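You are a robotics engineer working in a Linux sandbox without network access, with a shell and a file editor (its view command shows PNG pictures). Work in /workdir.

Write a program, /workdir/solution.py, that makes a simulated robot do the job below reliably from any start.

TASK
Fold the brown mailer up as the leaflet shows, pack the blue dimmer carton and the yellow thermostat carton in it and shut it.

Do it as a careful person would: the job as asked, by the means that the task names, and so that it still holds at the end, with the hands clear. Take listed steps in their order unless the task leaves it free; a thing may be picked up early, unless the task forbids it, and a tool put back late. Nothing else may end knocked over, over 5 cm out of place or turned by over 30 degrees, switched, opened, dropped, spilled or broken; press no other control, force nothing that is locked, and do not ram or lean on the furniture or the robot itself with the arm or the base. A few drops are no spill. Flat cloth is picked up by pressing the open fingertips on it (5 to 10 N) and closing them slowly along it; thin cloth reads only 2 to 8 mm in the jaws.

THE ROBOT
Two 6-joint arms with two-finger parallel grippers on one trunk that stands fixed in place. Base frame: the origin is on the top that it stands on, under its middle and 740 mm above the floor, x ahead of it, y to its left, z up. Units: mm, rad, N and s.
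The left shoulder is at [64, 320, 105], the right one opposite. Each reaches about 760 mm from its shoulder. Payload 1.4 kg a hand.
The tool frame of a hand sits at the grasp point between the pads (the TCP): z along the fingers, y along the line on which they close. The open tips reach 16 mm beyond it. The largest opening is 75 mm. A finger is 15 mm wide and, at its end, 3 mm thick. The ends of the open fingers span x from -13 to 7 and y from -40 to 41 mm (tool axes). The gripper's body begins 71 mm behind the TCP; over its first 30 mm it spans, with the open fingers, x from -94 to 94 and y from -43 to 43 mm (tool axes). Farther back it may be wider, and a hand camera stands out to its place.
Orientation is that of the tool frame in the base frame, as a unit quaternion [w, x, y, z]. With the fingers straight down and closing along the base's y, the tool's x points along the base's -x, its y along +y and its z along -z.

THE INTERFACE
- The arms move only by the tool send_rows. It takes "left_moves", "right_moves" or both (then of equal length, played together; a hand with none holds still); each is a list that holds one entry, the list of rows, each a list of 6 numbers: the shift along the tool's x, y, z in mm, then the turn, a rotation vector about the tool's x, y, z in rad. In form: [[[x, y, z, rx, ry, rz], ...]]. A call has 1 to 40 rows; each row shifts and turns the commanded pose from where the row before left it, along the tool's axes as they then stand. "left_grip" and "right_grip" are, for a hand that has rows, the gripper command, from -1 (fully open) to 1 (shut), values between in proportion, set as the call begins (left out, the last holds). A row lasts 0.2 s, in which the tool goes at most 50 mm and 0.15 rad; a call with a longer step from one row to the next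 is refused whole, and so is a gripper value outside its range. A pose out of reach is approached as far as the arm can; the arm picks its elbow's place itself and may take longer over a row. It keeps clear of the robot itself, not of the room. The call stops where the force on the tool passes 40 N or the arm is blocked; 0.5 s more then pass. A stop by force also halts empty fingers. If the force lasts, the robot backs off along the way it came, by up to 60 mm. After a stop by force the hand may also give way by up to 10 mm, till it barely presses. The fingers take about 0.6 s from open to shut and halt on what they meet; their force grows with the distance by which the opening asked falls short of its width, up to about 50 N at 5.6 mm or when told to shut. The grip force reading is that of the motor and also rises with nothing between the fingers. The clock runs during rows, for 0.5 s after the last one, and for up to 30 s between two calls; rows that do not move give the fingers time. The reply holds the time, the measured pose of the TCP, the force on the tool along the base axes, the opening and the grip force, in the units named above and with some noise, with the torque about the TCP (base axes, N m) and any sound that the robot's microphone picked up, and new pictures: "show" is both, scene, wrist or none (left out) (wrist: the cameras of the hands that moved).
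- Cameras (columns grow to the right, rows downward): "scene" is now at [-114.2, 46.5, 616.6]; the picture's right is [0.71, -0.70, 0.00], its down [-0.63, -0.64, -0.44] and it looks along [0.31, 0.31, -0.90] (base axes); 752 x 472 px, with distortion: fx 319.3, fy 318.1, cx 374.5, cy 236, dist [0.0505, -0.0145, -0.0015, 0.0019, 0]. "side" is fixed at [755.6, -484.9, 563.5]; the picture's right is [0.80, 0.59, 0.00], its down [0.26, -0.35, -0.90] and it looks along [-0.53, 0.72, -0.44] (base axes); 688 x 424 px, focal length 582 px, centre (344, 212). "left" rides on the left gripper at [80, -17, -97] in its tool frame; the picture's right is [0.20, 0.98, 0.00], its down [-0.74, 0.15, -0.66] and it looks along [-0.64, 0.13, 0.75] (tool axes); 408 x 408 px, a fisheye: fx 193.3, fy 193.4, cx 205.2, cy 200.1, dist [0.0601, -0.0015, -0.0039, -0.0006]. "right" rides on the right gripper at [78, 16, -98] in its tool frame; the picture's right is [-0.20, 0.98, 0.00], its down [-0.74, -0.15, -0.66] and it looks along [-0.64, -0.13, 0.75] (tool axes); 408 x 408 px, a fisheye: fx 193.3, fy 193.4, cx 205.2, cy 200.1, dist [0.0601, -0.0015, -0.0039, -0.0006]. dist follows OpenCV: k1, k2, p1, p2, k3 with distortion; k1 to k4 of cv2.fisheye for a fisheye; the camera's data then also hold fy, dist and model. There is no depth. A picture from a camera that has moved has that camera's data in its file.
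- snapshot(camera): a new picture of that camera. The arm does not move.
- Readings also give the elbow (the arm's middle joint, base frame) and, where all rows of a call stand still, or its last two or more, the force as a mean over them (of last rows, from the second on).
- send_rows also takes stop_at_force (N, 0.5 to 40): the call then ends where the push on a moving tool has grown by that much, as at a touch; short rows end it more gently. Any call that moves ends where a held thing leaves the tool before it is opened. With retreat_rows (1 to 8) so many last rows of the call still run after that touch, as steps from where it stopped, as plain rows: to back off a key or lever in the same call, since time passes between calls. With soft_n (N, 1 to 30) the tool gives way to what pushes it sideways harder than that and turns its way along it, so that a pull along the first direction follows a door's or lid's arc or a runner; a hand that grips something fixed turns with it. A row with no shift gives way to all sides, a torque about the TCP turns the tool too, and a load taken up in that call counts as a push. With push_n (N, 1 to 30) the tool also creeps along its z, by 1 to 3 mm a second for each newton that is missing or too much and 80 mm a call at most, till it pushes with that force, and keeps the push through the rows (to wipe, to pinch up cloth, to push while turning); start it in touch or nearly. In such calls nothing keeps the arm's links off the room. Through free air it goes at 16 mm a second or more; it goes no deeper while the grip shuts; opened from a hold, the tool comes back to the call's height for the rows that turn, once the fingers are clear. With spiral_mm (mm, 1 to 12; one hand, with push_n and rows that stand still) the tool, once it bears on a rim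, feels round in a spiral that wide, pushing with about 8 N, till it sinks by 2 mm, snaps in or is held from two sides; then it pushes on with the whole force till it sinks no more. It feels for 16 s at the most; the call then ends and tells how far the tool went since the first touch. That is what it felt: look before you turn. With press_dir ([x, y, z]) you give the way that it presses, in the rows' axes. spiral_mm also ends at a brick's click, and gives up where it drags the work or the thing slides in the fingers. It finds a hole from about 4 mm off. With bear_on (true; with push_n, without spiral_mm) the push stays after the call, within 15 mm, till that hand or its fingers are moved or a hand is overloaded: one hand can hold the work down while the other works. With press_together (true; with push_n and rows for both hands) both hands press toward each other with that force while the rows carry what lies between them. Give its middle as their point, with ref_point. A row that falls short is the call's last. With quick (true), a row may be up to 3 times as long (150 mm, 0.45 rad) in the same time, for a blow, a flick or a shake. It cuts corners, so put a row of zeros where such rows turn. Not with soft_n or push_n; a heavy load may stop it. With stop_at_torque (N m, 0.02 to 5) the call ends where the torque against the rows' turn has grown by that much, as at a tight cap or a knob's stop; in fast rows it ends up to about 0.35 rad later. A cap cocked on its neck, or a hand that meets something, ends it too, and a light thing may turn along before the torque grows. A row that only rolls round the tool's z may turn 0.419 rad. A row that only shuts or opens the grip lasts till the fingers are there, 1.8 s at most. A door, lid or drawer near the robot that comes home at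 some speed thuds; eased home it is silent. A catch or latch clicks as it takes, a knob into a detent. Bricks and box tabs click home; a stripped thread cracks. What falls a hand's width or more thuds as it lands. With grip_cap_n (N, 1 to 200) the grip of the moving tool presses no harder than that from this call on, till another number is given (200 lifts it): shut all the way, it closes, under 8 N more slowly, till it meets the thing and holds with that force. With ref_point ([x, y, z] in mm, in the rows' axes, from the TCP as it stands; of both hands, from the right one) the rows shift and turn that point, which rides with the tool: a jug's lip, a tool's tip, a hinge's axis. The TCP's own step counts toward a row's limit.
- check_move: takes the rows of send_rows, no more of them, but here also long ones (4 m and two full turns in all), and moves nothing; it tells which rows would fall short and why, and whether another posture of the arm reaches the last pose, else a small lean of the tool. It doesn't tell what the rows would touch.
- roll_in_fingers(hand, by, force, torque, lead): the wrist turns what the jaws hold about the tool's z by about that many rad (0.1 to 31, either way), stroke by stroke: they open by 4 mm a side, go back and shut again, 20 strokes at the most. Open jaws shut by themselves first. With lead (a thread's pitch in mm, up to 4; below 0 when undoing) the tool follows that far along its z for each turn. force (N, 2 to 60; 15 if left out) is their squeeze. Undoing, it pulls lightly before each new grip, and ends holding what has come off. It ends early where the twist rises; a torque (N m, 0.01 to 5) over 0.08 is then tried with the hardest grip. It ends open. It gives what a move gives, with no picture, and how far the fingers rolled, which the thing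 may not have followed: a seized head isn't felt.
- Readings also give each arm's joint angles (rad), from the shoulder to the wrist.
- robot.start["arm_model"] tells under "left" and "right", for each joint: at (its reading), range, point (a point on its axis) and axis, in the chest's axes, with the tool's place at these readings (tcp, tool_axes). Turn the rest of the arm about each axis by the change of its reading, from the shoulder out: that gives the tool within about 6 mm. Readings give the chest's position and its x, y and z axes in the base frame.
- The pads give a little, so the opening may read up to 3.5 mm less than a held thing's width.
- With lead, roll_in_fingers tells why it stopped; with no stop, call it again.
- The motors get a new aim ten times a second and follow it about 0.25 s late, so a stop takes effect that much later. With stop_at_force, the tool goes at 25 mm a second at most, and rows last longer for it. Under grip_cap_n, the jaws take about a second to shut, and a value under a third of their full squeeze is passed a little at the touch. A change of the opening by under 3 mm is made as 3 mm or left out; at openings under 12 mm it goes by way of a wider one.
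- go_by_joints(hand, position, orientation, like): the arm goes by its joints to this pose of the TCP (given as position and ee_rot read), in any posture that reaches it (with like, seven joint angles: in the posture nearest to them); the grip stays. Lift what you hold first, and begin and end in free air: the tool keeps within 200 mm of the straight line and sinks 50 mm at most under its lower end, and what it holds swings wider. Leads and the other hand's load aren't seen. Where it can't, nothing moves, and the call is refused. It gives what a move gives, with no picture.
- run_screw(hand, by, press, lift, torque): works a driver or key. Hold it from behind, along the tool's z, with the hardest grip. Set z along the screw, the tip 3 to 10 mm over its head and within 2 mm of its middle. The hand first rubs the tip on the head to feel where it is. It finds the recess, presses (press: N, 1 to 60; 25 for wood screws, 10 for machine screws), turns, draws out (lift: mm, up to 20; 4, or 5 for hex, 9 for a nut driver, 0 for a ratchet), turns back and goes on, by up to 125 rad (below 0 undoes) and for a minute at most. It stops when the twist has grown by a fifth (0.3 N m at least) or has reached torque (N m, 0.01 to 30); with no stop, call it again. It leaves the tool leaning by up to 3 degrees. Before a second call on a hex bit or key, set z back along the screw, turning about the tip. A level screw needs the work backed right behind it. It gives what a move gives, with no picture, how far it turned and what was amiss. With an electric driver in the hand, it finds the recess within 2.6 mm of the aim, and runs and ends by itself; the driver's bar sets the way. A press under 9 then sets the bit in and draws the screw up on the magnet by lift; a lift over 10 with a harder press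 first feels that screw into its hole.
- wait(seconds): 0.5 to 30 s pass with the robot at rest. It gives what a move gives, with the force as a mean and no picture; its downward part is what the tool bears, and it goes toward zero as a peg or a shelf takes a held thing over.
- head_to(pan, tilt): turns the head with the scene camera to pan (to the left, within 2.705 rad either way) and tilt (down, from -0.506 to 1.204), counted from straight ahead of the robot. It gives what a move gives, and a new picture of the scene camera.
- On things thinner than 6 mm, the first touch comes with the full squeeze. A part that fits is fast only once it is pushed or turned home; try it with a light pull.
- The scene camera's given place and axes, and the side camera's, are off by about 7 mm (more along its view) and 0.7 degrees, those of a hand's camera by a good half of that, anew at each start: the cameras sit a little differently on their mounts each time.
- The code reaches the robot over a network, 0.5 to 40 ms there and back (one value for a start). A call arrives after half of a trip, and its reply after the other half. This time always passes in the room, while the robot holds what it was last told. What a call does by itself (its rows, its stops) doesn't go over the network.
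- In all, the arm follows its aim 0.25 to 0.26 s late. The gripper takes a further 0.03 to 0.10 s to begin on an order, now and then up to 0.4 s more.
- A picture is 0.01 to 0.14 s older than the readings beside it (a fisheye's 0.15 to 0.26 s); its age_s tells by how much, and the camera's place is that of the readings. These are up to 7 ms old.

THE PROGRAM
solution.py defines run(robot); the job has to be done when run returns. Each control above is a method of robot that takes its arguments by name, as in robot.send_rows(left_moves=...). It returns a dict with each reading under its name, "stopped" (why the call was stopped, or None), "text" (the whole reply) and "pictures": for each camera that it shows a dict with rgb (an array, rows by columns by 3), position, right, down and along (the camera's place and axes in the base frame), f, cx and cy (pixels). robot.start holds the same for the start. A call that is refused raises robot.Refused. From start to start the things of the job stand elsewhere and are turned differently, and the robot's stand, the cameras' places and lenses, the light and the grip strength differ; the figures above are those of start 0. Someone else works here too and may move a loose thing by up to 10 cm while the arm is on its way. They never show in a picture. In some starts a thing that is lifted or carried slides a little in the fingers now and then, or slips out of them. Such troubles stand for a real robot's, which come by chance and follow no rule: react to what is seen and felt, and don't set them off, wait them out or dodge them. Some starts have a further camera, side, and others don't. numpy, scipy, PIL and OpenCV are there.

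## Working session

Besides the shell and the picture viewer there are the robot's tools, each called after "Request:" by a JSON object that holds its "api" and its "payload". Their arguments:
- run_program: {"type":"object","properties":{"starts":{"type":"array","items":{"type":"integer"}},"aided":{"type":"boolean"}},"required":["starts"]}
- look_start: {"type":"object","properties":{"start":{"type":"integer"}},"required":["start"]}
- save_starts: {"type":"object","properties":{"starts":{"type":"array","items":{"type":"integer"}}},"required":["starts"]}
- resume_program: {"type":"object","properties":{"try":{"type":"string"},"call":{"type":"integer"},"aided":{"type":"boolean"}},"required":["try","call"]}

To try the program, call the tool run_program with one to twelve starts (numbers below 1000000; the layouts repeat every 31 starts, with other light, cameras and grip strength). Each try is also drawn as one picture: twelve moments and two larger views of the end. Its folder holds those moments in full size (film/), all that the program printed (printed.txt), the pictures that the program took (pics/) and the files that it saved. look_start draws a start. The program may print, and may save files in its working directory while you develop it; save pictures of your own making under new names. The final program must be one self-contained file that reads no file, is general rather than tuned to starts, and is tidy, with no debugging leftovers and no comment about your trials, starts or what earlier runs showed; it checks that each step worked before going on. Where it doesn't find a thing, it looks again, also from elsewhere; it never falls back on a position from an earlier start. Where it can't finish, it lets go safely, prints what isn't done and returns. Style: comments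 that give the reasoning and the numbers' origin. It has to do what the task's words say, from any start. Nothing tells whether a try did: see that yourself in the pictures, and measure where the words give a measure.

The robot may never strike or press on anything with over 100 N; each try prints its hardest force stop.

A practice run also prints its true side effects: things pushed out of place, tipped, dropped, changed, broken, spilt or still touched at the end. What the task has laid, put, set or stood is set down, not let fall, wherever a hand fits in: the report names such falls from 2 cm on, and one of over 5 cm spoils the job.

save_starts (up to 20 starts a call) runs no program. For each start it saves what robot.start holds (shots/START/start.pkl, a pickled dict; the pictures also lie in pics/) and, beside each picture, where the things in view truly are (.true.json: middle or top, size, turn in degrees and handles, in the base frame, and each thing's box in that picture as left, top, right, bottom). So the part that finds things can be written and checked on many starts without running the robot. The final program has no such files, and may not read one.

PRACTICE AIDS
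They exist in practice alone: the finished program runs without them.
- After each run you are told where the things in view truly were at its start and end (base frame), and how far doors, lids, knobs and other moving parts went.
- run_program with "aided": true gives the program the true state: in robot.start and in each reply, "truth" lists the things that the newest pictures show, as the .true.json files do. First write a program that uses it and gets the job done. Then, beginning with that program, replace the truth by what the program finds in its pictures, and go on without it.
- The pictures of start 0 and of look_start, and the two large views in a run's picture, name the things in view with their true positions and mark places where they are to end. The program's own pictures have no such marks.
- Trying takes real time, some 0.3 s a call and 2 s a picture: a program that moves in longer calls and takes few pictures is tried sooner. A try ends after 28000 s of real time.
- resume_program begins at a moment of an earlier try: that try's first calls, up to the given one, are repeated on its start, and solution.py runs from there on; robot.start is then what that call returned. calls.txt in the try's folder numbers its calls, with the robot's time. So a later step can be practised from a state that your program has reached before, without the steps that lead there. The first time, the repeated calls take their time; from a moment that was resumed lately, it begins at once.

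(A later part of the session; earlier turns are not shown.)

```bash
cd /workdir && cat src/j_job.py
```

```text
# ------------------------------------------------------------------ the job

# The mailer's poses that leave the joints most room: lid to one side while the walls are raised, then away from the robot.
SIDEWAYS = (vec(285, -15, 196 * RAD), vec(285, 15, -16 * RAD))
FACING = (vec(295, 0, -90 * RAD),)
PARKS = ((230, 400), (200, 470), (330, 450), (120, 520), (300, 330))      # ahead and aside
HEAD = vec(-100, 0, 617)
EASY = .3                                # strain that is not worth moving the mailer for


def apart(a, b):
    """How much two poses of the mailer differ, on the scale of strain: 200 mm or 60 degrees count as one."""
    return np.linalg.norm(a[:2] - b[:2]) / 200 + abs(wrap(a[2] - b[2])) / (60 * RAD)


class Step:
    """A part of the job: how it is done, how to tell that it is, and where. Its place has to suit all `trials`."""

    def __init__(self, name, act, done, places=FACING, trials=None, needed=True):
        self.name, self.act, self.done, self.places, self.trials, self.needed = name, act, done, places, trials or [act], needed
        self.tried_at = []

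    def is_open(self, mailer):
        return not self.done(mailer) and (self.needed or len(self.tried_at) < 2)

    def dislike(self, pose):
        """How far a pose is from the ideal; a place where the step has failed more than once counts as farther."""
        failures = sum(np.exp(-(apart(pose, tried) / .25) ** 2) for tried in self.tried_at)
        return min(apart(pose, ideal) for ideal in self.places) / 2 + .4 * max(failures - 1, 0)


class Job:
    def __init__(self, robot):
        self.body = Body(robot)
        self.survey = Survey(self.body)
        self.cartons = [Carton('blue', 'dimmer', (50, 75, 22), 27), Carton('yellow', 'thermostat', (42, 62, 18), -35)]
        self.mailer = self.room = self.obstacles = None
        self.left_to_do = ['find the mailer']

    # -- looking

    def know(self, mailer):
        self.mailer = mailer
        around = [self.room] + [carton for carton in self.cartons if not (carton.packed or carton.lies_in(mailer) or self.holder(carton))]
        self.body.things = around + [mailer]
        self.obstacles = cKDTree(as_balls(around)[:, :3])

    def holder(self, carton):
        return next((arm for arm in self.body.arms if arm.load is carton), None)

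    def others(self):
        """What else may look like card."""
        return self.room.patches

    def park(self, arms, showing, choice=0):
        """Take arms aside, to where they hide least of some points from the head; a later choice takes them elsewhere."""
        things, rays = as_balls(self.body.things), showing - HEAD
        rays /= np.linalg.norm(rays, axis=1)[:, None]
        for arm in sorted(arms, key=lambda arm: -arm.pose()[0][2]):           # the upper hand is the freer one
            options = []
            for k, place in enumerate(PARKS):
                pose = parked(arm, *place)
                balls = arm.balls(arm.nearest(pose)[0], 75)
                to = balls[:, :3] - HEAD
                hidden = (rays @ to.T > np.sqrt((to ** 2).sum(1) - balls[:, 3] ** 2)).any(1).mean()
                options.append((hidden + max(0, 1 - gap_between(balls, things) / 30) + .01 * k, pose))
            options.sort(key=lambda option: option[0])
            pose = options[min(choice, len(options) - 1)][1]
            if np.linalg.norm(arm.aim()[0] - pose[0]) > 10:
                self.body.travel(arm, pose, None if arm.load else 75)

    def look(self, before=None):
        """See where and how the mailer stands, beginning from what is expected, and from what it was `before`."""
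        guesses, found = [self.mailer], []
        for choice in range(3):
            try:
                self.park(self.body.arms, self.mailer.cloud(), choice)
            except Trouble as trouble:
                self.recover(trouble)
            view = self.body.head_view()
            if before or any(self.mailer.angles.values()):
                mailer, sighting = see_mailer(view, guesses, self.others())
            else:                                                        # nothing has been folded yet
                mailer, sighting = follow_mailer(view, find_blank([view]) or self.mailer, self.others())
            doubt, shown = sighting.doubt(mailer)
            found.append((doubt + max(0, .6 - shown), mailer))
            self.body.seen(mailer, doubt, shown)
            if found[-1][0] < .03:
                break
            guesses = [mailer, before or self.mailer]
        doubt, mailer = min(found, key=lambda pair: pair[0])
        if doubt > .15:
            raise Trouble('the mailer cannot be made out')
        self.know(mailer)

    def glance(self):
        """A picture past the arms, and the mailer where it lies in it; None if too little of it shows."""
        view = self.body.head_view()
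        mailer, sighting = follow_mailer(view, self.mailer, self.others())
        doubt, shown = sighting.doubt(mailer)
        self.body.seen(mailer, doubt, shown)
        return view, mailer if doubt < .05 and shown > .35 else None

    def check_unmoved(self):
        """The hands follow a small shift of the mailer. After a larger one (20 mm or 6 degrees) they have to begin anew."""
        mailer = self.glance()[1]
        if mailer:
            before, self.mailer.pose = self.mailer.pose, mailer.pose
            if apart(before, mailer.pose) > .1:
                raise Trouble('the mailer has been moved')

    def look_round(self):
        """Find the blank and what stands round it. The arms hide a part, so the head looks again once they are aside."""
        def views():
            return [self.body.head_view(pan) for pan in (1, -1, 0)]

        first = views()
        blank = find_blank(first) or find_blank([self.body.head_view(pan) for pan in (1.8, .5, -.5, -1.8)])
        if not blank:
            raise Trouble('the mailer is nowhere to be seen')
        self.room = Room(first, [blank])
        self.know(blank)
        self.calibrate(range(3))
        for view in first:
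            view.R, view.t = remounted(view.given, self.body.head_shift)
        second = views()
        self.room = Room(first + second, [follow_mailer(first[-1], blank, ())[0], self.mailer])
        for carton in self.cartons:
            any(carton.find(view, self.room.area(), self.room, self.mailer) for view in second + first)
        self.know(self.mailer)

    def calibrate(self, numbers):
        """Picture the blank with both hands, and with the head before and after, to be sure that it has lain still."""
        for _ in range(3):
            self.park(self.body.arms, self.mailer.cloud())
            self.know(self.glance()[1] or self.mailer)
            shots = {arm: [] for arm in self.body.arms}
            for arm in self.body.arms:
                for number in numbers:
                    pose = survey_pose(arm, self.mailer, number)
                    if self.strain([lambda body, _: body.travel(arm, pose, 75)], 1, lying=False) < 1:
                        self.body.travel(arm, pose, 75)
                        shots[arm].append((self.body.hand_view(arm), arm.joints()))
                self.park([arm], self.mailer.cloud())
            view, mailer = self.glance()
            if mailer and apart(mailer.pose, self.mailer.pose) < .02:
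                self.mailer.pose = self.survey.enter(mailer.pose, view, shots)
                self.body.surveyed(self.survey)
                if min(map(self.survey.count, self.body.arms)) >= 2 * len(self.survey.poses):
                    return
                numbers = [number + len(numbers) for number in numbers]
            elif not mailer:
                self.look()
        if min(map(self.survey.count, self.body.arms)) < 2:
            raise Trouble('the hands\' cameras cannot make out the blank')

    # -- finding the mailer a place

    def strain(self, acts, limit, pose=None, lying=True):
        """Rehearse acts with the mailer at a pose; gives infinity once the strain passes the limit."""
        mailer, rehearsal = self.mailer.copy(), Rehearsal(self.body, self.room, self.obstacles, limit)
        mailer.pose = mailer.pose if pose is None else pose
        try:
            for act in acts:
                if lying:
                    rehearsal.lay(mailer)
                act(rehearsal, mailer)
        except Trouble:
            return np.inf
        return max(rehearsal.strain, EASY)

    def best_place(self, step, limit):
        """The mailer's pose for a step that costs least in strain and in distance from the ideal, if under the limit."""
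        grid = np.mgrid[-90:61:15, -240:241:20, -40:41:10].reshape(3, -1).T * (1, 1, RAD)
        turns = [abs(wrap(ideal[2] - self.mailer.pose[2])) / 40 for ideal in step.places]
        options = [(step.dislike(ideal + off) + turn - min(turns), ideal + off) for ideal, turn in zip(step.places, turns) for off in grid]
        best = None
        for distance, pose in sorted(options, key=lambda option: option[0]):
            if distance + EASY >= limit:
                break
            cost = distance + self.strain(step.trials, limit - distance, pose)
            if cost < limit:
                best, limit = pose, cost
        return best, limit

    def way_to(self, goal):
        """Poses that lead the mailer to a goal, by a detour if else it would sweep things or tip off the table."""
        start, shape = self.mailer.pose, within(self.mailer.pose, self.mailer.cloud())

        def cost(corners):
            total = 0
            for a, b in zip([start] + corners, corners):
                count = int(apart(a, b) * 8) + 1
                for cloud in (placed(between(a, b, u), shape) for u in np.arange(1, count + 1) / count):
                    near = 30 - min(self.obstacles.query(cloud, distance_upper_bound=30)[0].min(), 30)
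                    total += (1 + (near / 8) ** 2 + (max(0, 35 - self.room.support([cloud.mean(0)])) / 8) ** 2) * apart(a, b) / count
            return total

        straight = cost([goal])
        if straight > 1.5 * apart(start, goal) + .3:
            vias = [between(start, goal, u) + (dx, dy, 0) for u in (0, .5, 1) for dx in (-60, 0, 60) for dy in (-120, -60, 0, 60, 120)]
            via = min(vias, key=lambda via: cost([via, goal]))
            if cost([via, goal]) < .8 * straight:
                return [via, goal]
        return [goal]

    def slide(self, goal, failures):
        """One stroke of both hands toward a pose. They slip a little, so it aims a little farther; after a failure, less far."""
        start, angles = self.mailer.pose, self.mailer.angles
        points = [p for p in PRESS_POINTS if (p[1] < 0 or angles['back'] < 15) and (p[1] > -59 or angles['front'] < 15)]
        for u in (1.15, .7, .5, .35, .25, .15)[failures:]:
            for paths in islice(plan_strokes(self.body, self.room, points, start, between(start, goal, u)), 30):
                if self.strain([partial(stroke, paths=paths)], .6, lying=False) < np.inf:
                    self.body.last_look = self.check_unmoved
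                    stroke(self.body, self.mailer, paths)
                    self.mailer.pose = between(start, goal, u * .8)
                    mailer = self.glance()[1]
                    return self.know(mailer) if mailer else self.look()
        raise Trouble('the hands cannot slide the blank')

    def carry(self, corners):
        """Take the mailer along a way, or as much of it as one hand can do."""
        corners = [self.mailer.pose] + corners
        way = [between(a, b, u) for a, b in zip(corners, corners[1:]) for u in np.linspace(0, 1, int(apart(a, b) * 5) + 2)[1:]]
        for count in (len(way), len(way) // 2 + 1, len(way) // 4 + 1):
            acts = [partial(carry, way=way[:count], arm=arm, side=side, x=x)
                    for arm in self.body.arms if not arm.load for side in (arm.side, -arm.side) for x in (45, 0, -45)]
            strains = [self.strain([act], 1.2, lying=False) for act in acts]
            if min(strains) < np.inf:
                return self.perform(acts[np.argmin(strains)])
        raise Trouble('no hand can move the box')

    def place(self, step):
        """Move the mailer till it lies well for a step."""
        def cost():
            return self.strain(step.trials, 1.7) + step.dislike(self.mailer.pose)

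        if len(self.mailer.locked) == 2 and self.mailer.angles['lid'] > 22:         # a lowered lid leaves no wall to take it by
            return
        margin = .15 if self.mailer.angles['front'] > 50 else .25        # carrying is exact, sliding is not
        goal, least = self.best_place(step, min(cost() - margin, 2.5))
        self.body.planned(step, cost(), goal, least)
        failures = 0
        for moves in range(9 if goal is not None else 0):
            try:
                way = self.way_to(goal)
                self.carry(way) if self.mailer.angles['front'] > 50 else self.slide(way[0], failures)
            except Trouble as trouble:
                failures += 1
                self.recover(trouble)
                self.look()
            if cost() < least + margin + .03 * moves or failures > 3:
                break
            if apart(self.mailer.pose, goal) < .1:                       # it is there, but its flaps stand otherwise than was thought
                goal, least = self.best_place(step, min(cost() - margin, 2.5))
                if goal is None:
                    break
        if cost() == np.inf:
            raise Trouble(f'there is no room to {step.name}')

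    # -- doing

    def recover(self, trouble):
        """Let go of the mailer and back off, the upper hand first: the lower one keeps it from springing away."""
        print(trouble)
        self.body.last_look = None
        for arm in sorted(self.body.arms, key=lambda arm: -arm.pose()[0][2]):
            if arm.load and not self.body.holds(arm, arm.load.size[0] - 6):
                arm.load = None
            point, R = arm.pose()
            if point[2] < 100 or gap_between(arm.balls(), as_balls([self.mailer])) < 5:
                with suppress(Trouble):
                    self.body.move({arm: (point, R)}, rest=3)
                    if not arm.load:
                        self.body.move({arm: (point, R)}, rest=2, grip={arm: min(arm.opening + 20, 75)}, grip_cap_n=200)
                with suppress(Trouble):
                    self.body.move({arm: (point - 55 * R[:, 2] + 10 * UP, R)}, step=15)

    def perform(self, act):
        before, self.body.last_look = self.mailer.copy(), self.check_unmoved
        try:
            act(self.body, self.mailer)
        except Trouble as trouble:
            self.recover(trouble)
        self.body.last_look = None
        self.look(before)

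    def find_carton(self, carton):
        pan = 0 if carton.pose is None else np.arctan2(carton.pose[1], carton.pose[0] - HEAD[0])
        for choice, pans in enumerate(([pan], [pan, 1, -1], [0, 1.8, -1.8])):
            self.park(self.body.arms, carton.cloud() if carton.pose is not None else self.mailer.cloud(), choice)
            if any(carton.find(self.body.head_view(pan), self.room.area(), self.room, self.mailer) for pan in pans):
                return self.know(self.mailer)
        raise Trouble(f'the {carton.name} is nowhere to be seen')

    def fetch(self, carton):
        """Pick a carton up. The hand's own camera has the last word on where it lies."""
        self.find_carton(carton)
        for _ in range(3):
            hand = choose_grasp(self.body, carton)
            arm, expected = hand.arm, carton.pose
            hand.reach(vec(0, 0, 92 if carton.foot == 3 else 62), carton.grasp, min(carton.size[0] + 26, 75))
            around = placed(expected, [(130 * cosd(a), 130 * sind(a), 20) for a in range(0, 360, 45)])
            if not carton.find(self.body.hand_view(arm), around, self.room, self.mailer):
                self.find_carton(carton)
                continue
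            carton.pose[2] = expected[2] + wrap(2 * (carton.pose[2] - expected[2])) / 2
            self.body.carton_seen(carton, expected)
            if apart(carton.pose, expected) < .3:
                return take_carton(hand, carton)
        raise Trouble(f'the {carton.name} is not where it was seen')

    def pack(self, carton, body, mailer):
        arm = self.holder(carton)
        if not arm:
            body.last_look = None
            self.fetch(carton)
            arm, body.last_look = self.holder(carton), self.check_unmoved
        self.know(mailer)
        hand, berth = Hand(body, arm, mailer, 1), vec(carton.berth, 0, 3)
        hand.reach(berth + vec(0, -6, 95), PACKING, None)
        if not body.holds(arm, carton.size[0] - 6):
            raise Trouble(f'the {carton.name} has slipped out')
        set_down(hand, berth, PACKING)
        carton.pose = np.r_[placed(mailer.pose, berth)[:2], mailer.pose[2]]
        self.find_carton(carton)
        carton.packed = carton.lies_in(mailer)

    def stages(self):
        """The leaflet's steps. Within a stage, one that has come undone is done again."""
        def past(angle, *names):
            return lambda mailer: all(mailer.angles[name] > angle for name in names)

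        def creased(side):
            return lambda mailer: sum(mailer.angles[name] for name in side_creases(side)[2:]) > 72

        def ears_in(side):                                               # once the side wall is creased, it hides them
            return lambda mailer: past(55, *side_creases(side)[:2])(mailer) or creased(side)(mailer)

        def over_box(body, mailer):
            for arm in body.arms:
                Rehearsal.lay(body, mailer)
                Hand(body, arm, mailer, 1).reach(vec(0, -6, 98), PACKING)

        yield [Step('raise the back wall', raise_back_wall, past(62, 'back'), SIDEWAYS, [raise_back_wall, raise_front_wall]),
               Step('raise the front wall', raise_front_wall, past(62, 'front'), SIDEWAYS),
               Step('press the front wall home', raise_front_wall, past(78, 'front'), SIDEWAYS, needed=False)]
        # The side that has less room comes first: creased, it is shorter.
        sides = sorted((1, -1), key=lambda side: self.obstacles.query(vec(295, -200 * side, 0))[0])
        word = {1: 'right', -1: 'left'}
        yield ([Step(f'fold the {word[s]} ears in', partial(fold_ears, side=s), ears_in(s)) for s in sides]
               + [Step(f'crease the {word[s]} side wall', partial(crease_side, side=s), creased(s)) for s in sides]
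               + [Step('right the long walls', partial(right_walls, side=sides[1]), past(77, 'front', 'back'), needed=False)]
               + [Step(f'roll the {word[s]} side wall over', partial(roll_side, side=s), lambda mailer, s=s: s in mailer.locked) for s in sides])
        yield [Step(f'pack the {carton.name}', partial(self.pack, carton), lambda _, carton=carton: carton.packed, trials=[over_box])
               for carton in self.cartons]
        yield [Step('fold the wings and the tuck', fold_lid_flaps, lambda mailer: past(75, 'wing+', 'wing-')(mailer) and past(35, 'tuck')(mailer))]
        # Left to itself the lid springs back to under 55 degrees; only a tuck that is inside the front wall holds it lower.
        yield [Step('lower the lid', lower_lid, past(22, 'lid'), trials=[lower_lid, tuck_in, press_shut]),
               Step('tuck the lid in', tuck_in, past(60, 'lid')), Step('press the lid shut', press_shut, past(84, 'lid'))]

    def do(self):
        self.look_round()
        self.place(next(self.stages())[0])
        self.calibrate(range(3, 6))
        self.work()

    def work(self):
        stages = list(self.stages())
        for k, stage in enumerate(stages):
            while step := next((step for step in stage if step.is_open(self.mailer)), None):
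                self.left_to_do = [step.name for step in stage if step.needed and step.is_open(self.mailer)]
                self.left_to_do += [step.name for later in stages[k + 1:] for step in later if step.needed]
                if len(step.tried_at) == 5:
                    raise Trouble(f'could not {step.name}')
                self.place(step)
                step.tried_at.append(self.mailer.pose)
                self.body.begin(step)
                self.perform(step.act)

    def give_up(self, trouble):
        """Put back what is held and take the hands away."""
        self.recover(trouble)
        for arm in self.body.arms:
            with suppress(Trouble):
                if arm.load:
                    hand = Hand(self.body, arm, arm.load, 1)
                    hand.reach(90 * UP, arm.load.grasp, None)
                    set_down(hand, arm.load.foot * UP, arm.load.grasp)
                if self.mailer:
                    self.park([arm], self.mailer.cloud())
        print('Not done:', '; '.join(self.left_to_do))


def run(robot):
    job = Job(robot)
    try:
        job.do()
        print('The mailer is folded, packed and shut.')
    except Trouble as trouble:
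        job.give_up(trouble)
```

```bash
cd /workdir && cat src/f_fold.py
```

```text
# ------------------------------------------------------------------ folding

SET = 25      # rows: held for 5 s, a crease comes to rest at 0.6 of the angle that it was bent to


class Rehearsal:
    """Stands in for the Body, moves nothing, and notes the worst strain of a step. That is 0 if it can be done as written,
    and 1 if a hand has to lean by 12 degrees, or if hand or card all but touch something or leave the table."""

    rehearses = True

    def __init__(self, body, room, obstacles, limit):
        self.arms, self.other, self.room, self.obstacles, self.limit = body.arms, body.other, room, obstacles, limit
        self.strain, self.clicks, self.poses, self.places, self.openings = 0, 0, {}, {}, {}

    def suffer(self, strain):
        self.strain = max(self.strain, strain)
        if strain > self.limit:
            raise Trouble('no room')

    def gaps(self, points):
        return self.obstacles.query(points, distance_upper_bound=70)[0]

    def lay(self, mailer):
        """The mailer lies there, and the hands are away. The finished box is pressed on near its back wall,
        and work on its lid pushes it back by up to 25 mm."""
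        cloud, self.places = mailer.cloud(), {}
        self.suffer((45 - self.room.support([placed(mailer.pose, (0, 62, 0)) if len(mailer.locked) == 2 else cloud.mean(0)])) / 40)
        self.suffer(2.2 - self.gaps(cloud).min() / 12)
        self.suffer(.75 - np.linalg.norm(cloud - MAST[0, :3], axis=1).min() / 80)

    def move(self, paths, grip=(), **_):
        self.openings.update(grip)
        paths = {arm: poses if isinstance(poses, list) else [poses] for arm, poses in paths.items()}
        for poses in zip(*paths.values()):
            for arm, pose in zip(paths, poses):
                if -1 < pose[0][2] < 5:
                    self.suffer((30 - self.room.support([pose[0]])) / 25)
                last, self.poses[arm] = self.poses.get(arm, pose), pose
                if np.linalg.norm(pose[0] - last[0]) > 70:
                    self.suffer(arm.nearest(part_way(last, pose, .5))[1] / (12 * RAD))
                q, lean = arm.nearest(pose)
                self.suffer(lean / (12 * RAD))
                balls, self.places[arm] = arm.balls(q, self.openings.get(arm) or 0), arm_balls(q, arm.shoulder, self.openings.get(arm) or 0)
                self.suffer(1 - (self.gaps(balls[:, :3]) - balls[:, 3]).min() / 20)
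            if len(self.places) == 2:                                     # the robot refuses by where it reads its arms to be
                self.suffer((8 - gap_between(*self.places.values())) / 16)

    def travel(self, arm, pose, opening):
        self.poses[arm] = pose
        self.move({arm: pose}, {arm: opening})

    def touch(self, poses, known=True):
        self.move(poses)

    def wait(self, seconds):
        pass

    def holds(self, arm, least=0):
        return True

    def where(self, arm, expected):
        return expected


class Hand:
    """One hand at the mailer. Steps are written in mailer axes; side = -1 mirrors them in X.
    A waypoint is (point, attitude) or (point, attitude, force). The point is that of the trailing fingertip.
    An attitude is (tilt, toward, camera, pitch): the first three as for tool(), and by the pitch the
    fingertips swing away from the camera's side. Where toward is None, or the attitude is given as the tool's axes,
    the point lies midway between the fingertips."""

    def __init__(self, body, arm, mailer, side):
        self.body, self.arm, self.mailer, self.side, self.opening = body, arm, mailer, side, 0

    def partner(self):
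        return Hand(self.body, self.body.other(self.arm), self.mailer, self.side)

    def axes(self):
        return rot_z(self.mailer.pose[2]) @ np.diag([self.side, 1, 1])

    def pose(self, point, attitude, force=None):
        R = attitude
        if isinstance(attitude, tuple):
            tilt, toward, camera, pitch = attitude
            R = tool(tilt, toward or 0, camera) @ rot([0, -pitch * RAD, 0])
            if toward is not None:
                point = point + R[:, 1] * np.sign(R[:2, 1] @ (cosd(toward), sind(toward))) * self.opening / 2
        pose = placed(self.mailer.pose, [0, 0, 0]) + self.axes() @ point, self.axes() @ R * (1, self.side, 1)
        return pose if force is None else self.arm.loaded(pose, self.axes() @ force)

    def miss(self, point, attitude):
        """From a waypoint to where the fingertips are, in mailer axes."""
        expected = self.pose(point, attitude)[0]
        return self.axes().T @ (self.body.where(self.arm, expected) - expected)

    def go(self, *waypoints, opening=None, **options):
        if opening is not None:
            self.opening, options['grip'] = opening, {self.arm: opening}
        self.body.move({self.arm: [self.pose(*w) for w in waypoints]}, **options)

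    def follow(self, *waypoints, **options):
        """Go through waypoints one at a time, and make up at each for what the fingertips fell short by at the last:
        the creases' forces are known only roughly, and the arm is soft. One that is missed by far is tried once more."""
        lag = np.zeros(3)
        for point, attitude, *force in waypoints:
            for _ in range(2):
                self.go((point + lag, attitude, *force), **options)
                miss = self.miss(point, attitude)
                lag -= .8 * miss
                lag *= min(1, 30 / (np.linalg.norm(lag) + 1e-9))
                if np.linalg.norm(miss) < 9:
                    break
        return lag

    def reach(self, point, attitude, opening=0):
        self.opening = opening or 0
        self.body.travel(self.arm, self.pose(point, attitude), opening)

    def touch(self, point, attitude, known=True):
        self.body.touch({self.arm: self.pose(point, attitude)}, known)

    def bear(self, point, attitude, force):
        """Set the fingertips on the card from right above and press on it."""
        self.go((point + 8 * UP, attitude), step=15, rest=0)
        self.go((point, attitude), (point, attitude, force), step=7)

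    def grip(self, point, attitude, what):
        self.go((point, attitude), opening=0, rest=3)
        if not self.body.holds(self.arm):
            raise Trouble(f'the fingers missed the {what}')


def hand_at(body, mailer, side):
    """The hand that works on one side of the mailer, when its lid is away from the robot."""
    return Hand(body, body.arms[side > 0], mailer, side)


class Crease:
    """A level crease, by one of its points and the way in which its panel lies when flat."""

    def __init__(self, point, away, height=MID):
        self.point, self.away = vec(*point, height), vec(*away, 0)

    def ray(self, angle):
        return self.away * cosd(angle) + UP * sind(angle)

    def at(self, angle, radius, outside=0):
        """A point of the panel when it is folded to `angle`, or a point so far off its outer side."""
        return self.point + self.ray(angle) * radius - self.ray(angle + 90) * outside

    def push(self, angle, radius, attitude, force=0, down=0):
        """The waypoint of a fingertip that pushes the panel to `angle`."""
        return self.at(angle, radius, 3), attitude, self.ray(angle + 90) * force - down * UP


def prise(hand, crease, length, angle, ways):
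    """Lift a flap that lies flat by its bare edge, far enough to leave it standing a little open. No fingertip fits under
    the card, so it is pushed against the edge, over thrice as hard as it has to lift, and holds by friction.
    The ways (attitude, opening, push) are tried in turn."""
    def edge(a, push, lift, inward=0):
        return crease.at(a, length + 2 - inward, .5), attitude, crease.ray(a + 90) * lift - crease.ray(a) * push

    before = crease.at(0, length + 14, .5)
    for attitude, opening, push in ways:
        if opening != hand.opening:
            hand.go((before + 25 * UP, attitude), opening=opening, rest=2)
        hand.touch(before, attitude)
        # It slides up to the edge while it bears on the table, so that it meets the edge at its very foot.
        hand.go((before, attitude, -4 * UP), edge(0, 4, -4, 8), edge(0, push, -4), step=8)
        hand.go(*(edge(a, push, 3) for a in np.linspace(0, angle, 4)[1:]), step=14)
        # Had it slipped off, the push would have carried the hand some 4 mm a newton past the edge.
        point, _, force = edge(angle, push, 3)
        ray = point + hand.miss(point, attitude) - crease.point
        held, short = np.linalg.norm(ray) > length - 2 * push, angle * RAD - np.arctan2(ray[2], ray @ crease.away)
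        hand.body.note(f'prised {opening} {held}')
        if held and short > 4 * RAD:
            hand.go((point + crease.ray(angle + 90) * min(1.2 * short * length, 22), attitude, force), step=10)
        back = [edge(angle - 8, 0, 0)] if held else [(edge(min(angle + 15, 42), 0, 0)[0], attitude)]
        hand.go(*back, (edge(angle - 8, 0, 0, -20 - opening / 2)[0], attitude), (before + (8 + opening / 2) * crease.away + 25 * UP, attitude),
                step=20)
        if held:
            return
    raise Trouble('a flap could not be lifted by its edge')


def take_edge(hand, crease, length, attitude, depth, what):
    """Grip a panel whose edge stands off the table. The wide jaws come down round the edge, which may stand up to 30 degrees
    high. The hand cannot lie flatter than 36 degrees, so one finger then goes under the edge and lifts the panel that far."""
    hand.opening = 72
    hand.go((crease.at(0, length + 17) + 60 * UP, attitude), rest=0)
    hand.go((crease.at(0, length + 14) + 50 * UP, attitude), (crease.at(0, length + 16) + 9 * UP, attitude), step=12, rest=0, opening=72)
    hand.go((crease.at(0, length - 16) + 9 * UP, attitude), step=10, rest=0, opening=50)
    hand.go(*((crease.at(a, length - 25), attitude) for a in (12, 24, 36)), (crease.at(36, length - depth), attitude), step=16)
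    hand.body.note('under')
    hand.grip(crease.at(38, length - depth), attitude, what)


def press_over(wall, toward, pitch, tilts):
    """Waypoints that press a wall on to 155 degrees, from where it springs back to upright. From 140 degrees on its
    ears bear on the side flaps, so that takes 30 N; the push is kept so steep that the mailer does not slide."""
    return [wall.push(a, 50, (tilt, toward, 0, pitch), force, down)
            for tilt, (a, force, down) in zip(tilts, ((135, 5, 4), (146, 12, 5), (155, 24, 4)))]


def lid_side(mailer):
    """The walls are raised with the lid to the robot's right (1) or to its left (-1)."""
    return 1 if np.cos(mailer.pose[2]) < 0 else -1


def raise_back_wall(body, mailer):
    """Stand the back wall up, and leave the front wall a little open."""
    side = lid_side(mailer)
    front, back = (Hand(body, arm, mailer, side) for arm in body.arms[::side])
    floor, front_wall, back_wall = Crease((-52, 59), (0, -1)), Crease((-52, -59), (0, -1)), Crease((-15, 59), (0, 1))

    # The back wall's crease is broken first, by lifting the floor. A crease is weaker once it has been bent;
    # lifted from the lid's end, the lid's own crease would give and the wall would never rise.
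    on_wall, steep, upright = vec(-20, 92, 4), (15, -90, 0, 8), (4, 90, 0, 3)
    unbroken = mailer.angles['back'] < 28                             # else an earlier try has got farther
    tilt = mailer.angles['back' if unbroken else 'floor']
    slope = tilt + mailer.angles['front']

    def gripped(angle, tilt=0, radius=30):
        return floor.at(tilt, 118) + front_wall.ray(angle) * radius, (90 - angle, 90, 0, 8)

    waiting = [(vec(0, 220, 150), (25, -90, 0, 15)), (vec(0, 310, 110), (40, -90, 0, 20))]
    back.reach(*((on_wall + 45 * UP, steep) if unbroken else waiting[1]))
    front.reach(*((floor.at(0, 210) + 45 * UP, upright) if slope < 12 else (gripped(slope, tilt, 95)[0], gripped(max(slope, 38))[1], 50)))
    if unbroken:
        back.bear(on_wall, steep, vec(0, -5, -26))
    if unbroken and slope < 12:                                       # the pad of an open finger holds best
        prise(front, floor, 180.3, 39, [((9, 90, 0, 3), opening, push) for opening, push in ((56, 11), (56, 14), (0, 13))])
    # That leaves the front wall's edge in the air. Gripped and brought down again, it holds the mailer.
    # If its own crease has been bent, the floor will not rise with its edge, and is lifted by that grip.
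    stiff = unbroken and mailer.angles['front'] < 12
    if slope >= 38:
        front.go((gripped(slope, tilt)[0] - 25 * front_wall.ray(slope + 90), gripped(slope)[1]), step=15)
        front.grip(*gripped(slope, tilt), 'front wall')
    elif stiff:
        take_edge(front, floor, 180.3, gripped(38)[1], 32, 'front wall')
    else:
        take_edge(front, Crease(floor.at(tilt, 118)[:2], (0, -1), floor.at(tilt, 118)[2]), 62.3, gripped(38)[1], 32, 'front wall')
    tilts = (38, 25, 12) if stiff else (14, 28, 42, 28, 14) if unbroken else (tilt * .66, tilt * .33)
    front.go(*(gripped(40, tilt) for tilt in (*tilts, 0)), (*gripped(40), -5 * UP), step=12)
    if unbroken:
        back.go((on_wall, steep), (on_wall + 60 * UP, steep), *waiting)
    front.go((*gripped(55), vec(0, 8, -20)), step=10)
    body.note('held')

    # The back wall has no free edge: swung up by the tuck, it leaves room under the lid to push the wall itself.
    chain, low = Crease((10, 59), (0, 1)), (52, -90, 0, 14)

    def swung(angle, radius):
        return chain.at(angle, radius), (min(90 - angle, 54), -90, 0, min(14 + angle / 2, 30))

    if mailer.angles['back'] < 30:
        take_edge(back, chain, 232.5, low, 45, 'tuck')
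        back.go(*(swung(a, 187) for a in (50, 65, 80, 95, 80, 65, 50)), step=22, rest=0)
        back.go(swung(48, 186), opening=40, rest=2)
        back.go(swung(46, 265), (vec(10, 305, 110), (48, -90, 0, 25)))
    back.go((vec(5, 295, 50), low), (vec(0, 250, 35), low), (vec(-15, 130, 22), low), (vec(-15, 90, 42), low), back_wall.push(88, 52, low),
            back_wall.push(105, 52, low, 4), opening=0, step=15)
    body.note('pushed')
    front.go((*gripped(35), vec(0, 10, -16)), step=10)                 # ducks under the lid
    back.go(back_wall.push(120, 51, (44, -90, 0, 14), 4, 2), *press_over(back_wall, -90, 14, (36, 30, 26)), step=7, rest=SET)
    body.note('pressed')
    back.go(*(back_wall.push(a, 50, (tilt, -90, 0, 14)) for a, tilt in ((140, 34), (120, 44), (100, 52))),
            (vec(-15, 110, 45), low), (vec(0, 215, 50), low), step=15)
    front.go(gripped(35), step=12, rest=0)
    front.go((front_wall.at(24, 34, 2), gripped(38)[1]), opening=40, rest=1)
    front.go((front_wall.at(28, 85), gripped(38)[1]), (vec(-30, -190, 55), (40, 90, 0, 8)))
    mailer.angles.update(floor=0, back=88, front=24)


def raise_front_wall(body, mailer):
    """Push the front wall over, from under its raised edge. The holder stands on the floor, before the lid."""
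    side = lid_side(mailer)
    hand, holder = (Hand(body, arm, mailer, side) for arm in body.arms[::side])
    wall, low = Crease((-54, -59), (0, -1)), (46, 90, 0, 4)
    on_floor, steep = vec(61, 6, 4), (18, 180, 0, 18)
    hand.reach(wall.at(0, 95) + 35 * UP, low)
    holder.reach(on_floor + vec(10, 0, 70), steep)
    holder.bear(on_floor, steep, vec(0, -3, -25))
    body.note('held')
    hand.go((wall.at(0, 76) + 11 * UP, low), (wall.at(0, 51) + 11 * UP, low), step=10, rest=0)
    # The push is led downward, which keeps the mailer from turning away, and near the edge, which leaves it room to.
    hand.follow(*(wall.push(a, radius, low, force, down) for a, radius, force, down in (
        (40, 52, 3, 0), (60, 53, 5, 1), (80, 54, 5, 2), (100, 54, 5, 2), (120, 55, 5, 2), (137, 55, 6, 1))), step=8)
    hand.go(wall.push(146, 55, (41, 90, 0, 4), 15, 2), wall.push(150, 55, (41, 90, 0, 4), 24, 2), step=8, rest=SET)
    body.note('pressed')
    hand.go(*(wall.push(a, 50, low) for a in (140, 120, 95)), (wall.at(50, 70), low), (wall.at(40, 120), (35, 90, 0, 8)), step=15)
    holder.go((on_floor, steep), (on_floor + vec(10, 0, 70), steep))
    mailer.angles['front'] = 88


def carry(body, mailer, way, arm, side, x):
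    """Take the mailer by its standing front wall and slide it through the poses of a way."""
    hand, wall, angle = Hand(body, arm, mailer, side), Crease((x, -59), (0, -1)), min(mailer.angles['front'], 90)
    attitude = (90 - angle, 90, 0, 15)
    hand.reach(wall.at(angle, 90, 25), attitude, 50)
    hand.go((wall.at(angle, 35, 25), attitude), step=15, rest=0)
    hand.grip(wall.at(angle, 35), attitude, 'front wall')
    path = []
    for mailer.pose in way:
        path.append(hand.pose(wall.at(angle, 35) + 2 * UP, attitude))
    body.move({hand.arm: path}, step=15)
    hand.go((wall.at(angle, 34, 20), attitude), opening=40, rest=2)
    hand.go((wall.at(angle, 90, 20), attitude))
```

```bash
cd /workdir && cat src/c_arm.py; cat dev/harness.py dev/full.py
```

```text
# ------------------------------------------------------------------ moving

MOST_LEAN = 20 * RAD


class Arm:
    """One arm. A `pose` is (fingertip middle, tool axes) as they truly lie in the base frame."""

    def __init__(self, name, start):
        self.name, self.side = name, 1 if name == 'right' else -1
        self.shoulder = vec(60, -300 * self.side, 105)
        self.offset = np.zeros(9)              # true less read: six joint angles, the shoulder's place
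        self.load = None                       # the carton that it holds
        self.astray = False                    # whether its command is only roughly known
        self.read(start)
        self.command = self.reading
        view = View(start['pictures'][name])
        p, R = self.reading
        self.given_mount = self.mount = (R.T @ view.R, R.T @ (view.t - p))

    def read(self, reply):
        if self.name + '_position' in reply:
            self.reading = (vec(*reply[self.name + '_position']), from_quat(reply[self.name + '_ee_rot']))
            self.force = vec(*reply.get(self.name + '_mean force', reply[self.name + '_wrist_force']))
            self.opening, self.posture = reply[self.name + '_gripper_width'], reply[self.name + '_joint angles']

    def joints(self, read=None):
        return inverse(*(read or self.reading), self.shoulder)[0]

    def true_tcp(self, q, offset):
        return forward(q + offset[:6], self.shoulder + offset[6:])

    def pose_at(self, q):
        p, R = self.true_tcp(q, self.offset)
        return p + R @ TIP, R

    def pose(self):
        return self.pose_at(self.joints())

    def aim(self):
        return self.pose_at(self.joints(self.command))

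    def solve(self, pose):
        """The joint readings that put the hand at a pose, and their room (rad) to the limits;
        200 mm between the hand and the robot's body count as one radian."""
        p, R = pose[0] - pose[1] @ TIP, pose[1]
        q, stretch = inverse(p, R, self.shoulder + self.offset[6:])
        q = q - self.offset[:6]
        return q, min(stretch, self.joint_room(q))

    def nearest(self, pose):
        """The joint readings for a pose. Where the joints lack room for it, the fingertips keep their place and
        the hand leans as little as will do; that lean (rad) is given too."""
        point, R = pose
        lean = np.zeros(3)
        for _ in range(6):
            q, room = self.solve((point, rot(lean) @ R))
            if room > .02 or np.linalg.norm(lean) > MOST_LEAN:
                break
            slope = vec(*(self.solve((point, rot(lean + e) @ R))[1] - room for e in np.eye(3) * .01)) / .01
            lean += slope * (.03 - room) / (slope @ slope + 1e-3)
        return q, np.linalg.norm(lean) if room > .02 else np.inf

    def joint_room(self, q):
        out = 20 + np.sin(np.cumsum(q[1:4])) @ (264, 252, 74)           # right over the shoulder, the wrist would swing the arm round
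        return min((q - JOINT_LOW).min(), (JOINT_HIGH - q).min(), body_gap(q, self.shoulder) / 200, (out - 36) / 200)

    def balls(self, q=None, opening=None):
        q = self.joints() if q is None else q
        balls = arm_balls(q + self.offset[:6], self.shoulder + self.offset[6:], self.opening if opening is None else opening)
        return np.vstack([balls, [*balls[:4, :3].mean(0), 40]]) if self.load else balls

    def room(self, poses):
        return min(self.solve(pose)[1] for pose in poses)

    def loaded(self, pose, force):
        """The pose to command so that the fingertips, at `pose`, press with `force` (N). The joints are
        springs; across the fingers the hand gives 5 mm for each newton, far too much to leave out."""
        q = self.solve(pose)[0]
        tip = self.pose_at(q)[0]
        torque = np.array([(self.pose_at(q + e)[0] - tip) @ force for e in np.eye(6) * 1e-4]) / 1e-4
        bend = torque / JOINT_STIFFNESS
        # An arm that stays much over 100 mm behind its command counts as blocked.
        return self.pose_at(q + bend * min(1, 85 / (np.linalg.norm(self.pose_at(q + bend)[0] - tip) + 1e-9)))

    def camera_at(self, q, offset):
        p, R = self.true_tcp(q, offset)
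        return R @ self.mount[0], p + R @ self.mount[1]


def parked(arm, ahead, aside):
    return vec(ahead, -arm.side * aside, 110), tool(10, -arm.side * 30, 180)


def as_balls(things):
    return np.pad(np.vstack([thing.cloud() for thing in things]), ((0, 0), (0, 1)))


def too_long(a, b):
    return np.linalg.norm(b[0] - a[0]) > 48 or np.linalg.norm(rotvec(a[1].T @ b[1])) > .145


def part_way(a, b, u):
    return a[0] + (b[0] - a[0]) * u, a[1] @ rot(rotvec(a[1].T @ b[1]) * u)


def find_route(arm, first, last, opening, obstacles):
    """Joint angles that lead from first to last clear of the table and of the obstacles (balls), or None.
    The way keeps 20 mm from everything, but for its ends, which may lie nearer."""
    def clearance(q):
        balls = arm.balls(q, opening)
        return min(gap_between(balls, obstacles), (balls[:, 2] - balls[:, 3]).min() - 3), balls[0, :3]

    ends = [clearance(first), clearance(last)]

    def free(a, b):
        steps = np.linspace(0, 1, int(abs(b - a).max() / .05) + 3)[1:]
        for u in steps[np.argsort(abs(steps - .5))]:
            q = a + (b - a) * u
            gap, tip = clearance(q)
            need = min(20, *(least - 3 + .25 * np.linalg.norm(tip - end) for least, end in ends))
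            if gap < need or arm.joint_room(q) < 0 or q[2] < .4:          # under 0.4 the elbow is about to straighten
                return False
        return True

    # Two trees grow from the ends, at random and ever wider, till they meet.
    random, trees = np.random.default_rng(0), ([[first]], [[last]])
    if free(first, last):
        return [last]
    for k in range(400):
        own, other = trees[k % 2], trees[1 - k % 2]
        q = first + (last - first) * random.random() + random.normal(size=6) * min(.15 + k / 200, .7) * vec(1, 1, 1, 1, .6, .6)
        way = min(own, key=lambda way: abs(way[-1] - q).max())
        q = np.clip(way[-1] + (q - way[-1]) * min(1, .5 / abs(q - way[-1]).max()), JOINT_LOW + .05, JOINT_HIGH - .05)
        if free(way[-1], q):
            own.append(way + [q])
            for rest in sorted(other, key=lambda way: abs(way[-1] - q).max())[:2]:
                if free(q, rest[-1]):
                    way = (own[-1] + rest[::-1])[::1 - k % 2 * 2]
                    short = [first]
                    while len(way) > 1:
                        way = way[next((i for i in range(len(way) - 1, 1, -1) if free(way[0], way[i])), 1):]
                        short.append(way[0])
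                    return short[1:]
    return None


class Body:
    """Both arms and the cameras. `things` are what they have to keep clear of; each gives a cloud() of points."""

    rehearses = False

    def __init__(self, robot):
        self.robot, self.things, self.clicks = robot, [], 0
        self.head_shift = np.zeros(6)          # how the head's camera sits off on its mount
        self.last_look = None                  # is called once, when the hands have travelled and are about to touch
        self.left, self.right = self.arms = [Arm(name, robot.start) for name in ('left', 'right')]

    def take(self, reply):
        for arm in self.arms:
            arm.read(reply)
        self.clicks += (reply.get('heard') or '').count('click')
        return reply

    def other(self, arm):
        return self.left if arm is self.right else self.right

    def balls(self):
        return np.vstack([arm.balls() for arm in self.arms])

    def wait(self, seconds):
        self.take(self.robot.wait(seconds=seconds))

    def move(self, paths, step=25, rest=1, grip=None, **options):
        """Take each arm of `paths` straight through its poses, at `step` mm a row, then stand for `rest` rows."""
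        check, self.last_look = self.last_look, None
        if check:
            check()
        paths = {arm: list(p) if isinstance(p, list) else [p] for arm, p in paths.items()}
        legs = max(1, *map(len, paths.values()))
        paths = {arm: ([arm.aim()] + p + (p[-1:] or [arm.aim()]) * legs) for arm, p in paths.items()}
        track = {arm: [] for arm in paths}
        for k in range(legs):
            n = max(max(np.linalg.norm(p[k + 1][0] - p[k][0]) / step,
                        np.linalg.norm(rotvec(p[k][1].T @ p[k + 1][1])) / .11) for p in paths.values())
            for arm, p in paths.items():
                for u in np.linspace(0, 1, max(1, int(np.ceil(n))) + 1)[1:]:
                    q, lean = arm.nearest(part_way(p[k], p[k + 1], u))
                    if lean > MOST_LEAN and (u == 1 or not track[arm]):
                        raise Trouble(f'the {arm.name} hand cannot reach {p[k + 1][0].round()}')
                    track[arm].append(q if lean <= MOST_LEAN else track[arm][-1])
        self.send(track, rest, grip or {}, options)

    def travel(self, arm, pose, opening):
        """Take an arm through free air to a pose, round whatever is in the way. An opening of None keeps the grip."""
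        q, (goal, lean) = arm.joints(arm.command), arm.nearest(pose)
        obstacles = np.vstack([self.other(arm).balls() + (0, 0, 0, 12), as_balls(self.things)])
        route = lean < MOST_LEAN and find_route(arm, q, goal, max(opening or 0, arm.opening), obstacles)
        if not route:
            raise Trouble(f'the {arm.name} hand has no way to {pose[0].round()}')
        track = []
        for corner in route:
            fine = q + (corner - q) * np.linspace(0, 1, 9)[:, None]
            ends = [forward(angles, arm.shoulder) for angles in fine]
            rows = 8 * max(max(np.linalg.norm(b - a) / 30, np.linalg.norm(rotvec(A.T @ B)) / .12)
                           for (a, A), (b, B) in zip(ends, ends[1:]))
            track += list(q + (corner - q) * np.linspace(0, 1, int(rows) + 2)[1:, None])
            q = corner
        self.send({arm: track}, 1, {} if opening is None else {arm: opening}, {})

    def send(self, track, rest, grip, options):
        for arm, width in grip.items():
            options[arm.name + '_grip'] = float(np.clip(1 - width / 37.5, -1, 1))
        self.play({arm: [forward(q, arm.shoulder) for q in angles + angles[-1:] * rest] for arm, angles in track.items()}, options)

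    def anchor(self, arm):
        """Rows count on from the commanded pose, which a stop leaves up to 20 mm and 6 degrees from the one that is read.
        Only go_by_joints sets it outright."""
        with suppress(self.robot.Refused):
            reply = self.robot.go_by_joints(hand=arm.name, position=arm.command[0].tolist(),
                                            orientation=to_quat(arm.command[1]).tolist(), like=list(arm.posture))
            arm.astray = bool(self.take(reply)['stopped'])

    def play(self, track, options, tries=5):
        """Send poses, as the arms read them, as rows."""
        if not tries:
            raise Trouble('a hand does not get on')
        for arm in track:
            if arm.astray:
                self.anchor(arm)
        track, k = {arm: [arm.command] + poses for arm, poses in track.items()}, 1
        while k < len(next(iter(track.values()))):
            if any(too_long(*poses[k - 1:k + 1]) for poses in track.values()):
                for poses in track.values():
                    poses.insert(k, part_way(*poses[k - 1:k + 1], .5))
            else:
                k += 1
        for first in range(1, k, 40):
            for arm, poses in track.items():
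                rows = []
                for p, R in poses[first:first + 40]:
                    p0, R0 = arm.command
                    rows.append(np.r_[R0.T @ (p - p0), rotvec(R0.T @ R)].round(6).tolist())
                    arm.command = (p, R)
                options[arm.name + '_moves'] = [rows]
            try:
                reply = self.take(self.robot.send_rows(**options))
            except self.robot.Refused as refusal:
                reply = {'stopped': str(refusal)}
            if reply['stopped']:
                meant = {arm: track.get(arm) or [arm.command] * k for arm in self.arms}
                for arm in self.arms:                                     # a stop unloads both arms
                    arm.command, arm.astray = arm.reading, True
                # Card that slides between the fingers counts as lost, though it is meant to slide: take up the push and go on.
                slid = re.search(r'row (\d+).*left the tool', reply['stopped'])
                if not slid or any(arm.load for arm in self.arms):
                    raise Trouble(reply['stopped'])
                row = min(first + int(slid[1]) - 1, k - 1)
                return self.play({arm: [part_way(arm.reading, poses[row], u) for u in (.3, .6, .85)] + poses[row:]
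                                  for arm, poses in meant.items()}, options, tries - 1)
            if 'out of reach' in reply['text']:                           # a row that only grazes a limit is left out
                short = re.search(r'row (\d+): .*short by ([\d.]+) mm', reply['text'])
                row = first + int(short[1]) - 1 if short else k
                for arm, poses in track.items():
                    arm.command, arm.astray = poses[row - 1] if short else arm.reading, True
                if not short or float(short[2]) > 15:
                    raise Trouble('a hand fell short of its way')
                return self.play({arm: poses[row + 2:] for arm, poses in track.items()}, options, tries - 1)

    def holds(self, arm, least=.8):
        """Shut jaws read 0 when they are empty, and 1.9 on one layer of card."""
        return arm.opening > least

    def where(self, arm, expected):
        return arm.pose()[0]

    def touch(self, poses, known=True):
        """Lower hands till they bear on what should lie right under them at `poses`. Where its height is known, correct
        the arms' heights by it: pictures fix the height only to 4 mm, more than the card is thick."""
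        def lowered(by):
            return {arm: (p - by * UP, R) for arm, (p, R) in poses.items()}

        self.move(lowered(-8), step=12, rest=0)
        for depth in (10, 16):
            self.move(lowered(depth), step=5, rest=2)
            # A free hand rests within 2 mm of its aim; 4.5 mm above it, it presses with about 5 N.
            landed = [arm for arm in poses if arm.pose()[0][2] - arm.aim()[0][2] > 4.5]
            if len(landed) == len(poses):
                break
        for arm in landed if known else ():
            arm.offset[8] -= arm.pose()[0][2] - poses[arm][0][2]
        return landed

    def head_view(self, pan=0):
        """A new picture of the head's camera, nearly as far down as it looks."""
        reply = self.take(self.robot.head_to(pan=float(pan), tilt=1.15))
        view = View(reply['pictures']['scene'], np.vstack([self.balls(), MAST, FEET]))
        view.R, view.t = remounted(view.given, self.head_shift)
        return view

    def hand_view(self, arm):
        """A new picture of a hand's camera, placed by the calibrated arm."""
        view = View(self.robot.snapshot(camera=arm.name)['pictures'][arm.name])
        view.R, view.t = arm.camera_at(arm.joints(), arm.offset)
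        return view


# ================================================================== DEV HARNESS
import pickle, time, traceback
np.set_printoptions(precision=1, suppress=True, linewidth=220)
_OUT = open('out.txt', 'w')
import builtins
def P(*a): builtins.print(*a, file=_OUT, flush=True)
class Spy:
    def __init__(s, robot):
        s._r = robot; s.start = robot.start; s.Refused = robot.Refused; s.T = {}; s.log = []; s.n = 0; s.t = 0; s.body = None; s.tag = ''
        s.note('start', {}, robot.start)
    def note(s, name, k, r):
        s.t = r.get('t', s.t)
        if r.get('truth'):
            s.T = {t['name'].replace('brown mailer ', ''): t for t in r['truth']}
            if 'brown mailer' in s.T: s.M = s.T['brown mailer']
        cm = {a.name: (a.command, a.offset.copy(), a.mount) for a in s.body.arms} if s.body else None
        s.log.append(dict(n=s.n, name=name, tag=s.tag, args={a: b for a, b in k.items() if 'moves' not in a}, reply=dict(r), cmd=cm))
        if r.get('stopped') or 'out of reach' in r.get('text', ''):
            P(f'  !! call {s.n} {s.tag}:', (r.get('stopped') or [l for l in r['text'].split('\n') if 'reach' in l][0])[:260])
        for l in r.get('text', '').split('\n'):
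            if any(w in l for w in ('sound', 'click', 'heard', 'thud')): P(f'  ~~ call {s.n} {s.tag}:', l[:160])
    def __getattr__(s, name):
        def f(**k):
            r = getattr(s._r, name)(**k); s.n += 1; s.note(name, k, r); return r
        return f
    def pose(s): return vec(*s.M['centre'][:2], s.M['yaw'] * RAD)
    def ang(s, n): return s.T[n]['now'] if n in s.T else float('nan')
    def hinges(s):
        sh = lambda n: ''.join(w[0] for w in n.split())
        return ' '.join(f"{sh(n)}={v['now']:.0f}" for n, v in sorted(s.T.items()) if abs(v.get('now', 0)) > 1.5)
    def rep(s, tag, *arms):
        t = f'{s.n} {tag}:'
        if hasattr(s, 'M'):
            m = s.pose(); Rm = rot_z(m[2]); c = vec(m[0], m[1], 0)
            for a in arms:
                p = a.pose()[0]
                t += f" {a.name[0]} {Rm.T @ (p - c)} e{Rm.T @ (p - a.aim()[0])} F{Rm.T @ a.force} w{a.opening:.0f}"
            t += f" | M{s.M['centre'][:2]} {s.M['yaw']} t{s.M['tilt']} " + s.hinges()
        P(t)
def main(f):
    def run(robot):
        spy = Spy(robot); t0 = time.process_time()
        try: f(spy)
        except Exception as e: P('EXC', ' < '.join(f'{f.name}:{f.lineno}' for f in traceback.extract_tb(e.__traceback__)[:0:-1]), repr(e)[:200])
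        P(f'calls {spy.n} t {spy.t} cpu {time.process_time() - t0:.0f}', time.strftime('%H:%M:%S'))
        pickle.dump(spy.log, open('log.pkl', 'wb'))
    return run
# dev hooks for the whole job
import builtins
def print(*a): P('##',*a); builtins.print(*a) if str(a[0]).startswith(('Not done','The mailer is')) else None
SH={'front':'f','back':'b','lid':'l','tuck':'t'}
def short(n): return SH.get(n) or ''.join(w[0] for w in n[:-1].split())+n[-1]
def truth_angles(r):
    out={}
    for n,v in r.T.items():
        if 'now' not in v: continue
        w=n.split(); sd={'right':'+','left':'-'}.get(w[0],''); k=' '.join(w[1:] if sd else w)
        k={'front wall':'front','back wall':'back','tuck flap':'tuck','outer wall':'outer','wall top':'top','inner wall':'inner','lid wing':'wing'}.get(k,k)
        out[k+sd]=v['now']
    return out
def _seen(b,m,doubt,shown):
    r=b.robot; T=truth_angles(r); s=f'{r.n} t{r.t:.0f} seen {m.pose[:2].round()} {wrap(m.pose[2])/RAD:.0f} d{doubt:.3f} s{shown:.2f}'
    if hasattr(r,'M'): e=m.pose-r.pose(); s+=f" e{e[:2]} {wrap(e[2])/RAD:.1f}"+(f" TILT{r.M['tilt']}" if r.M['tilt']>2 else '')
    import sys
    if sys._getframe(1).f_code.co_name=='look':
        fixed=[n for sd in m.locked for n in side_creases(sd)]
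        s+=' '+' '.join(f"{short(n)}{a:.0f}"+(f"({T[n]:.0f})" if n in T and abs(T[n]-a)>4 else '') for n,a in m.angles.items() if n!='floor' and n not in fixed and max(abs(a),abs(T.get(n,0)))>6)
        if m.locked: s+=f' L{sorted(m.locked)}'
    else: s='   '+s
    P(s)
Body.seen=_seen
Body.surveyed=lambda b,S:P('survey',[S.count(a) for a in (None,*b.arms)],*[a.offset/([RAD]*6+[1]*3) for a in b.arms],b.head_shift,((S.poses[-1]-b.robot.pose()+[0,0,np.pi])%[1e9,1e9,2*np.pi]*[0,0,1/RAD]-[0,0,180])[2:] if hasattr(b.robot,'M') else '',(S.poses[-1]-b.robot.pose())[:2] if hasattr(b.robot,'M') else '')
Body.planned=lambda b,step,cost,goal,least:P(f'   plan {step.name}: here {cost:.2f}'+('' if goal is None else f' -> {(goal*[1,1,1/RAD]).round()} {least:.2f}')+f' cpu{time.process_time():.0f}')
def _begin(b,step):
    r=b.robot; r.tag=step.name; P(f'== {r.n} t{r.t:.0f} {step.name} #{len(step.tried_at)}')
    j=r.job; pickle.dump(dict(n=r.n,arms=[(a.offset,a.mount,a.command) for a in b.arms],head=b.head_shift,m=vars(j.mailer),room=vars(j.room),cartons=[vars(c) for c in j.cartons],step=step.name),open(f'state{r.n}.pkl','wb'))
Body.begin=_begin
def _cs(b,c,exp):
    t=b.robot.T.get(c.name); P(f'   carton {c.colour} {c.pose[:2]} {c.pose[2]/RAD:.0f} foot{c.foot} w{c.size[0]} vs head {(c.pose-exp)*[1,1,1/RAD]}',c.pose[:2]-t['centre'][:2] if t else '')
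Body.carton_seen=_cs
NOTES=(); LATEST=1e11
def _note(b,tag,*a):
    r=b.robot
    if r.tag.startswith(NOTES):
        r.rep('      '+tag,*[a for a in b.arms if a.pose()[0][2]<108 or abs(a.pose()[0][1])<300])
Body.note=_note; Rehearsal.note=lambda *a:None
_Job=Job
class Job(_Job):
    def __init__(s,r): P('wall',time.strftime('%H:%M:%S')); assert time.time()<LATEST; super().__init__(r); r.job=s; r.body=s.body
run=main(run)
```

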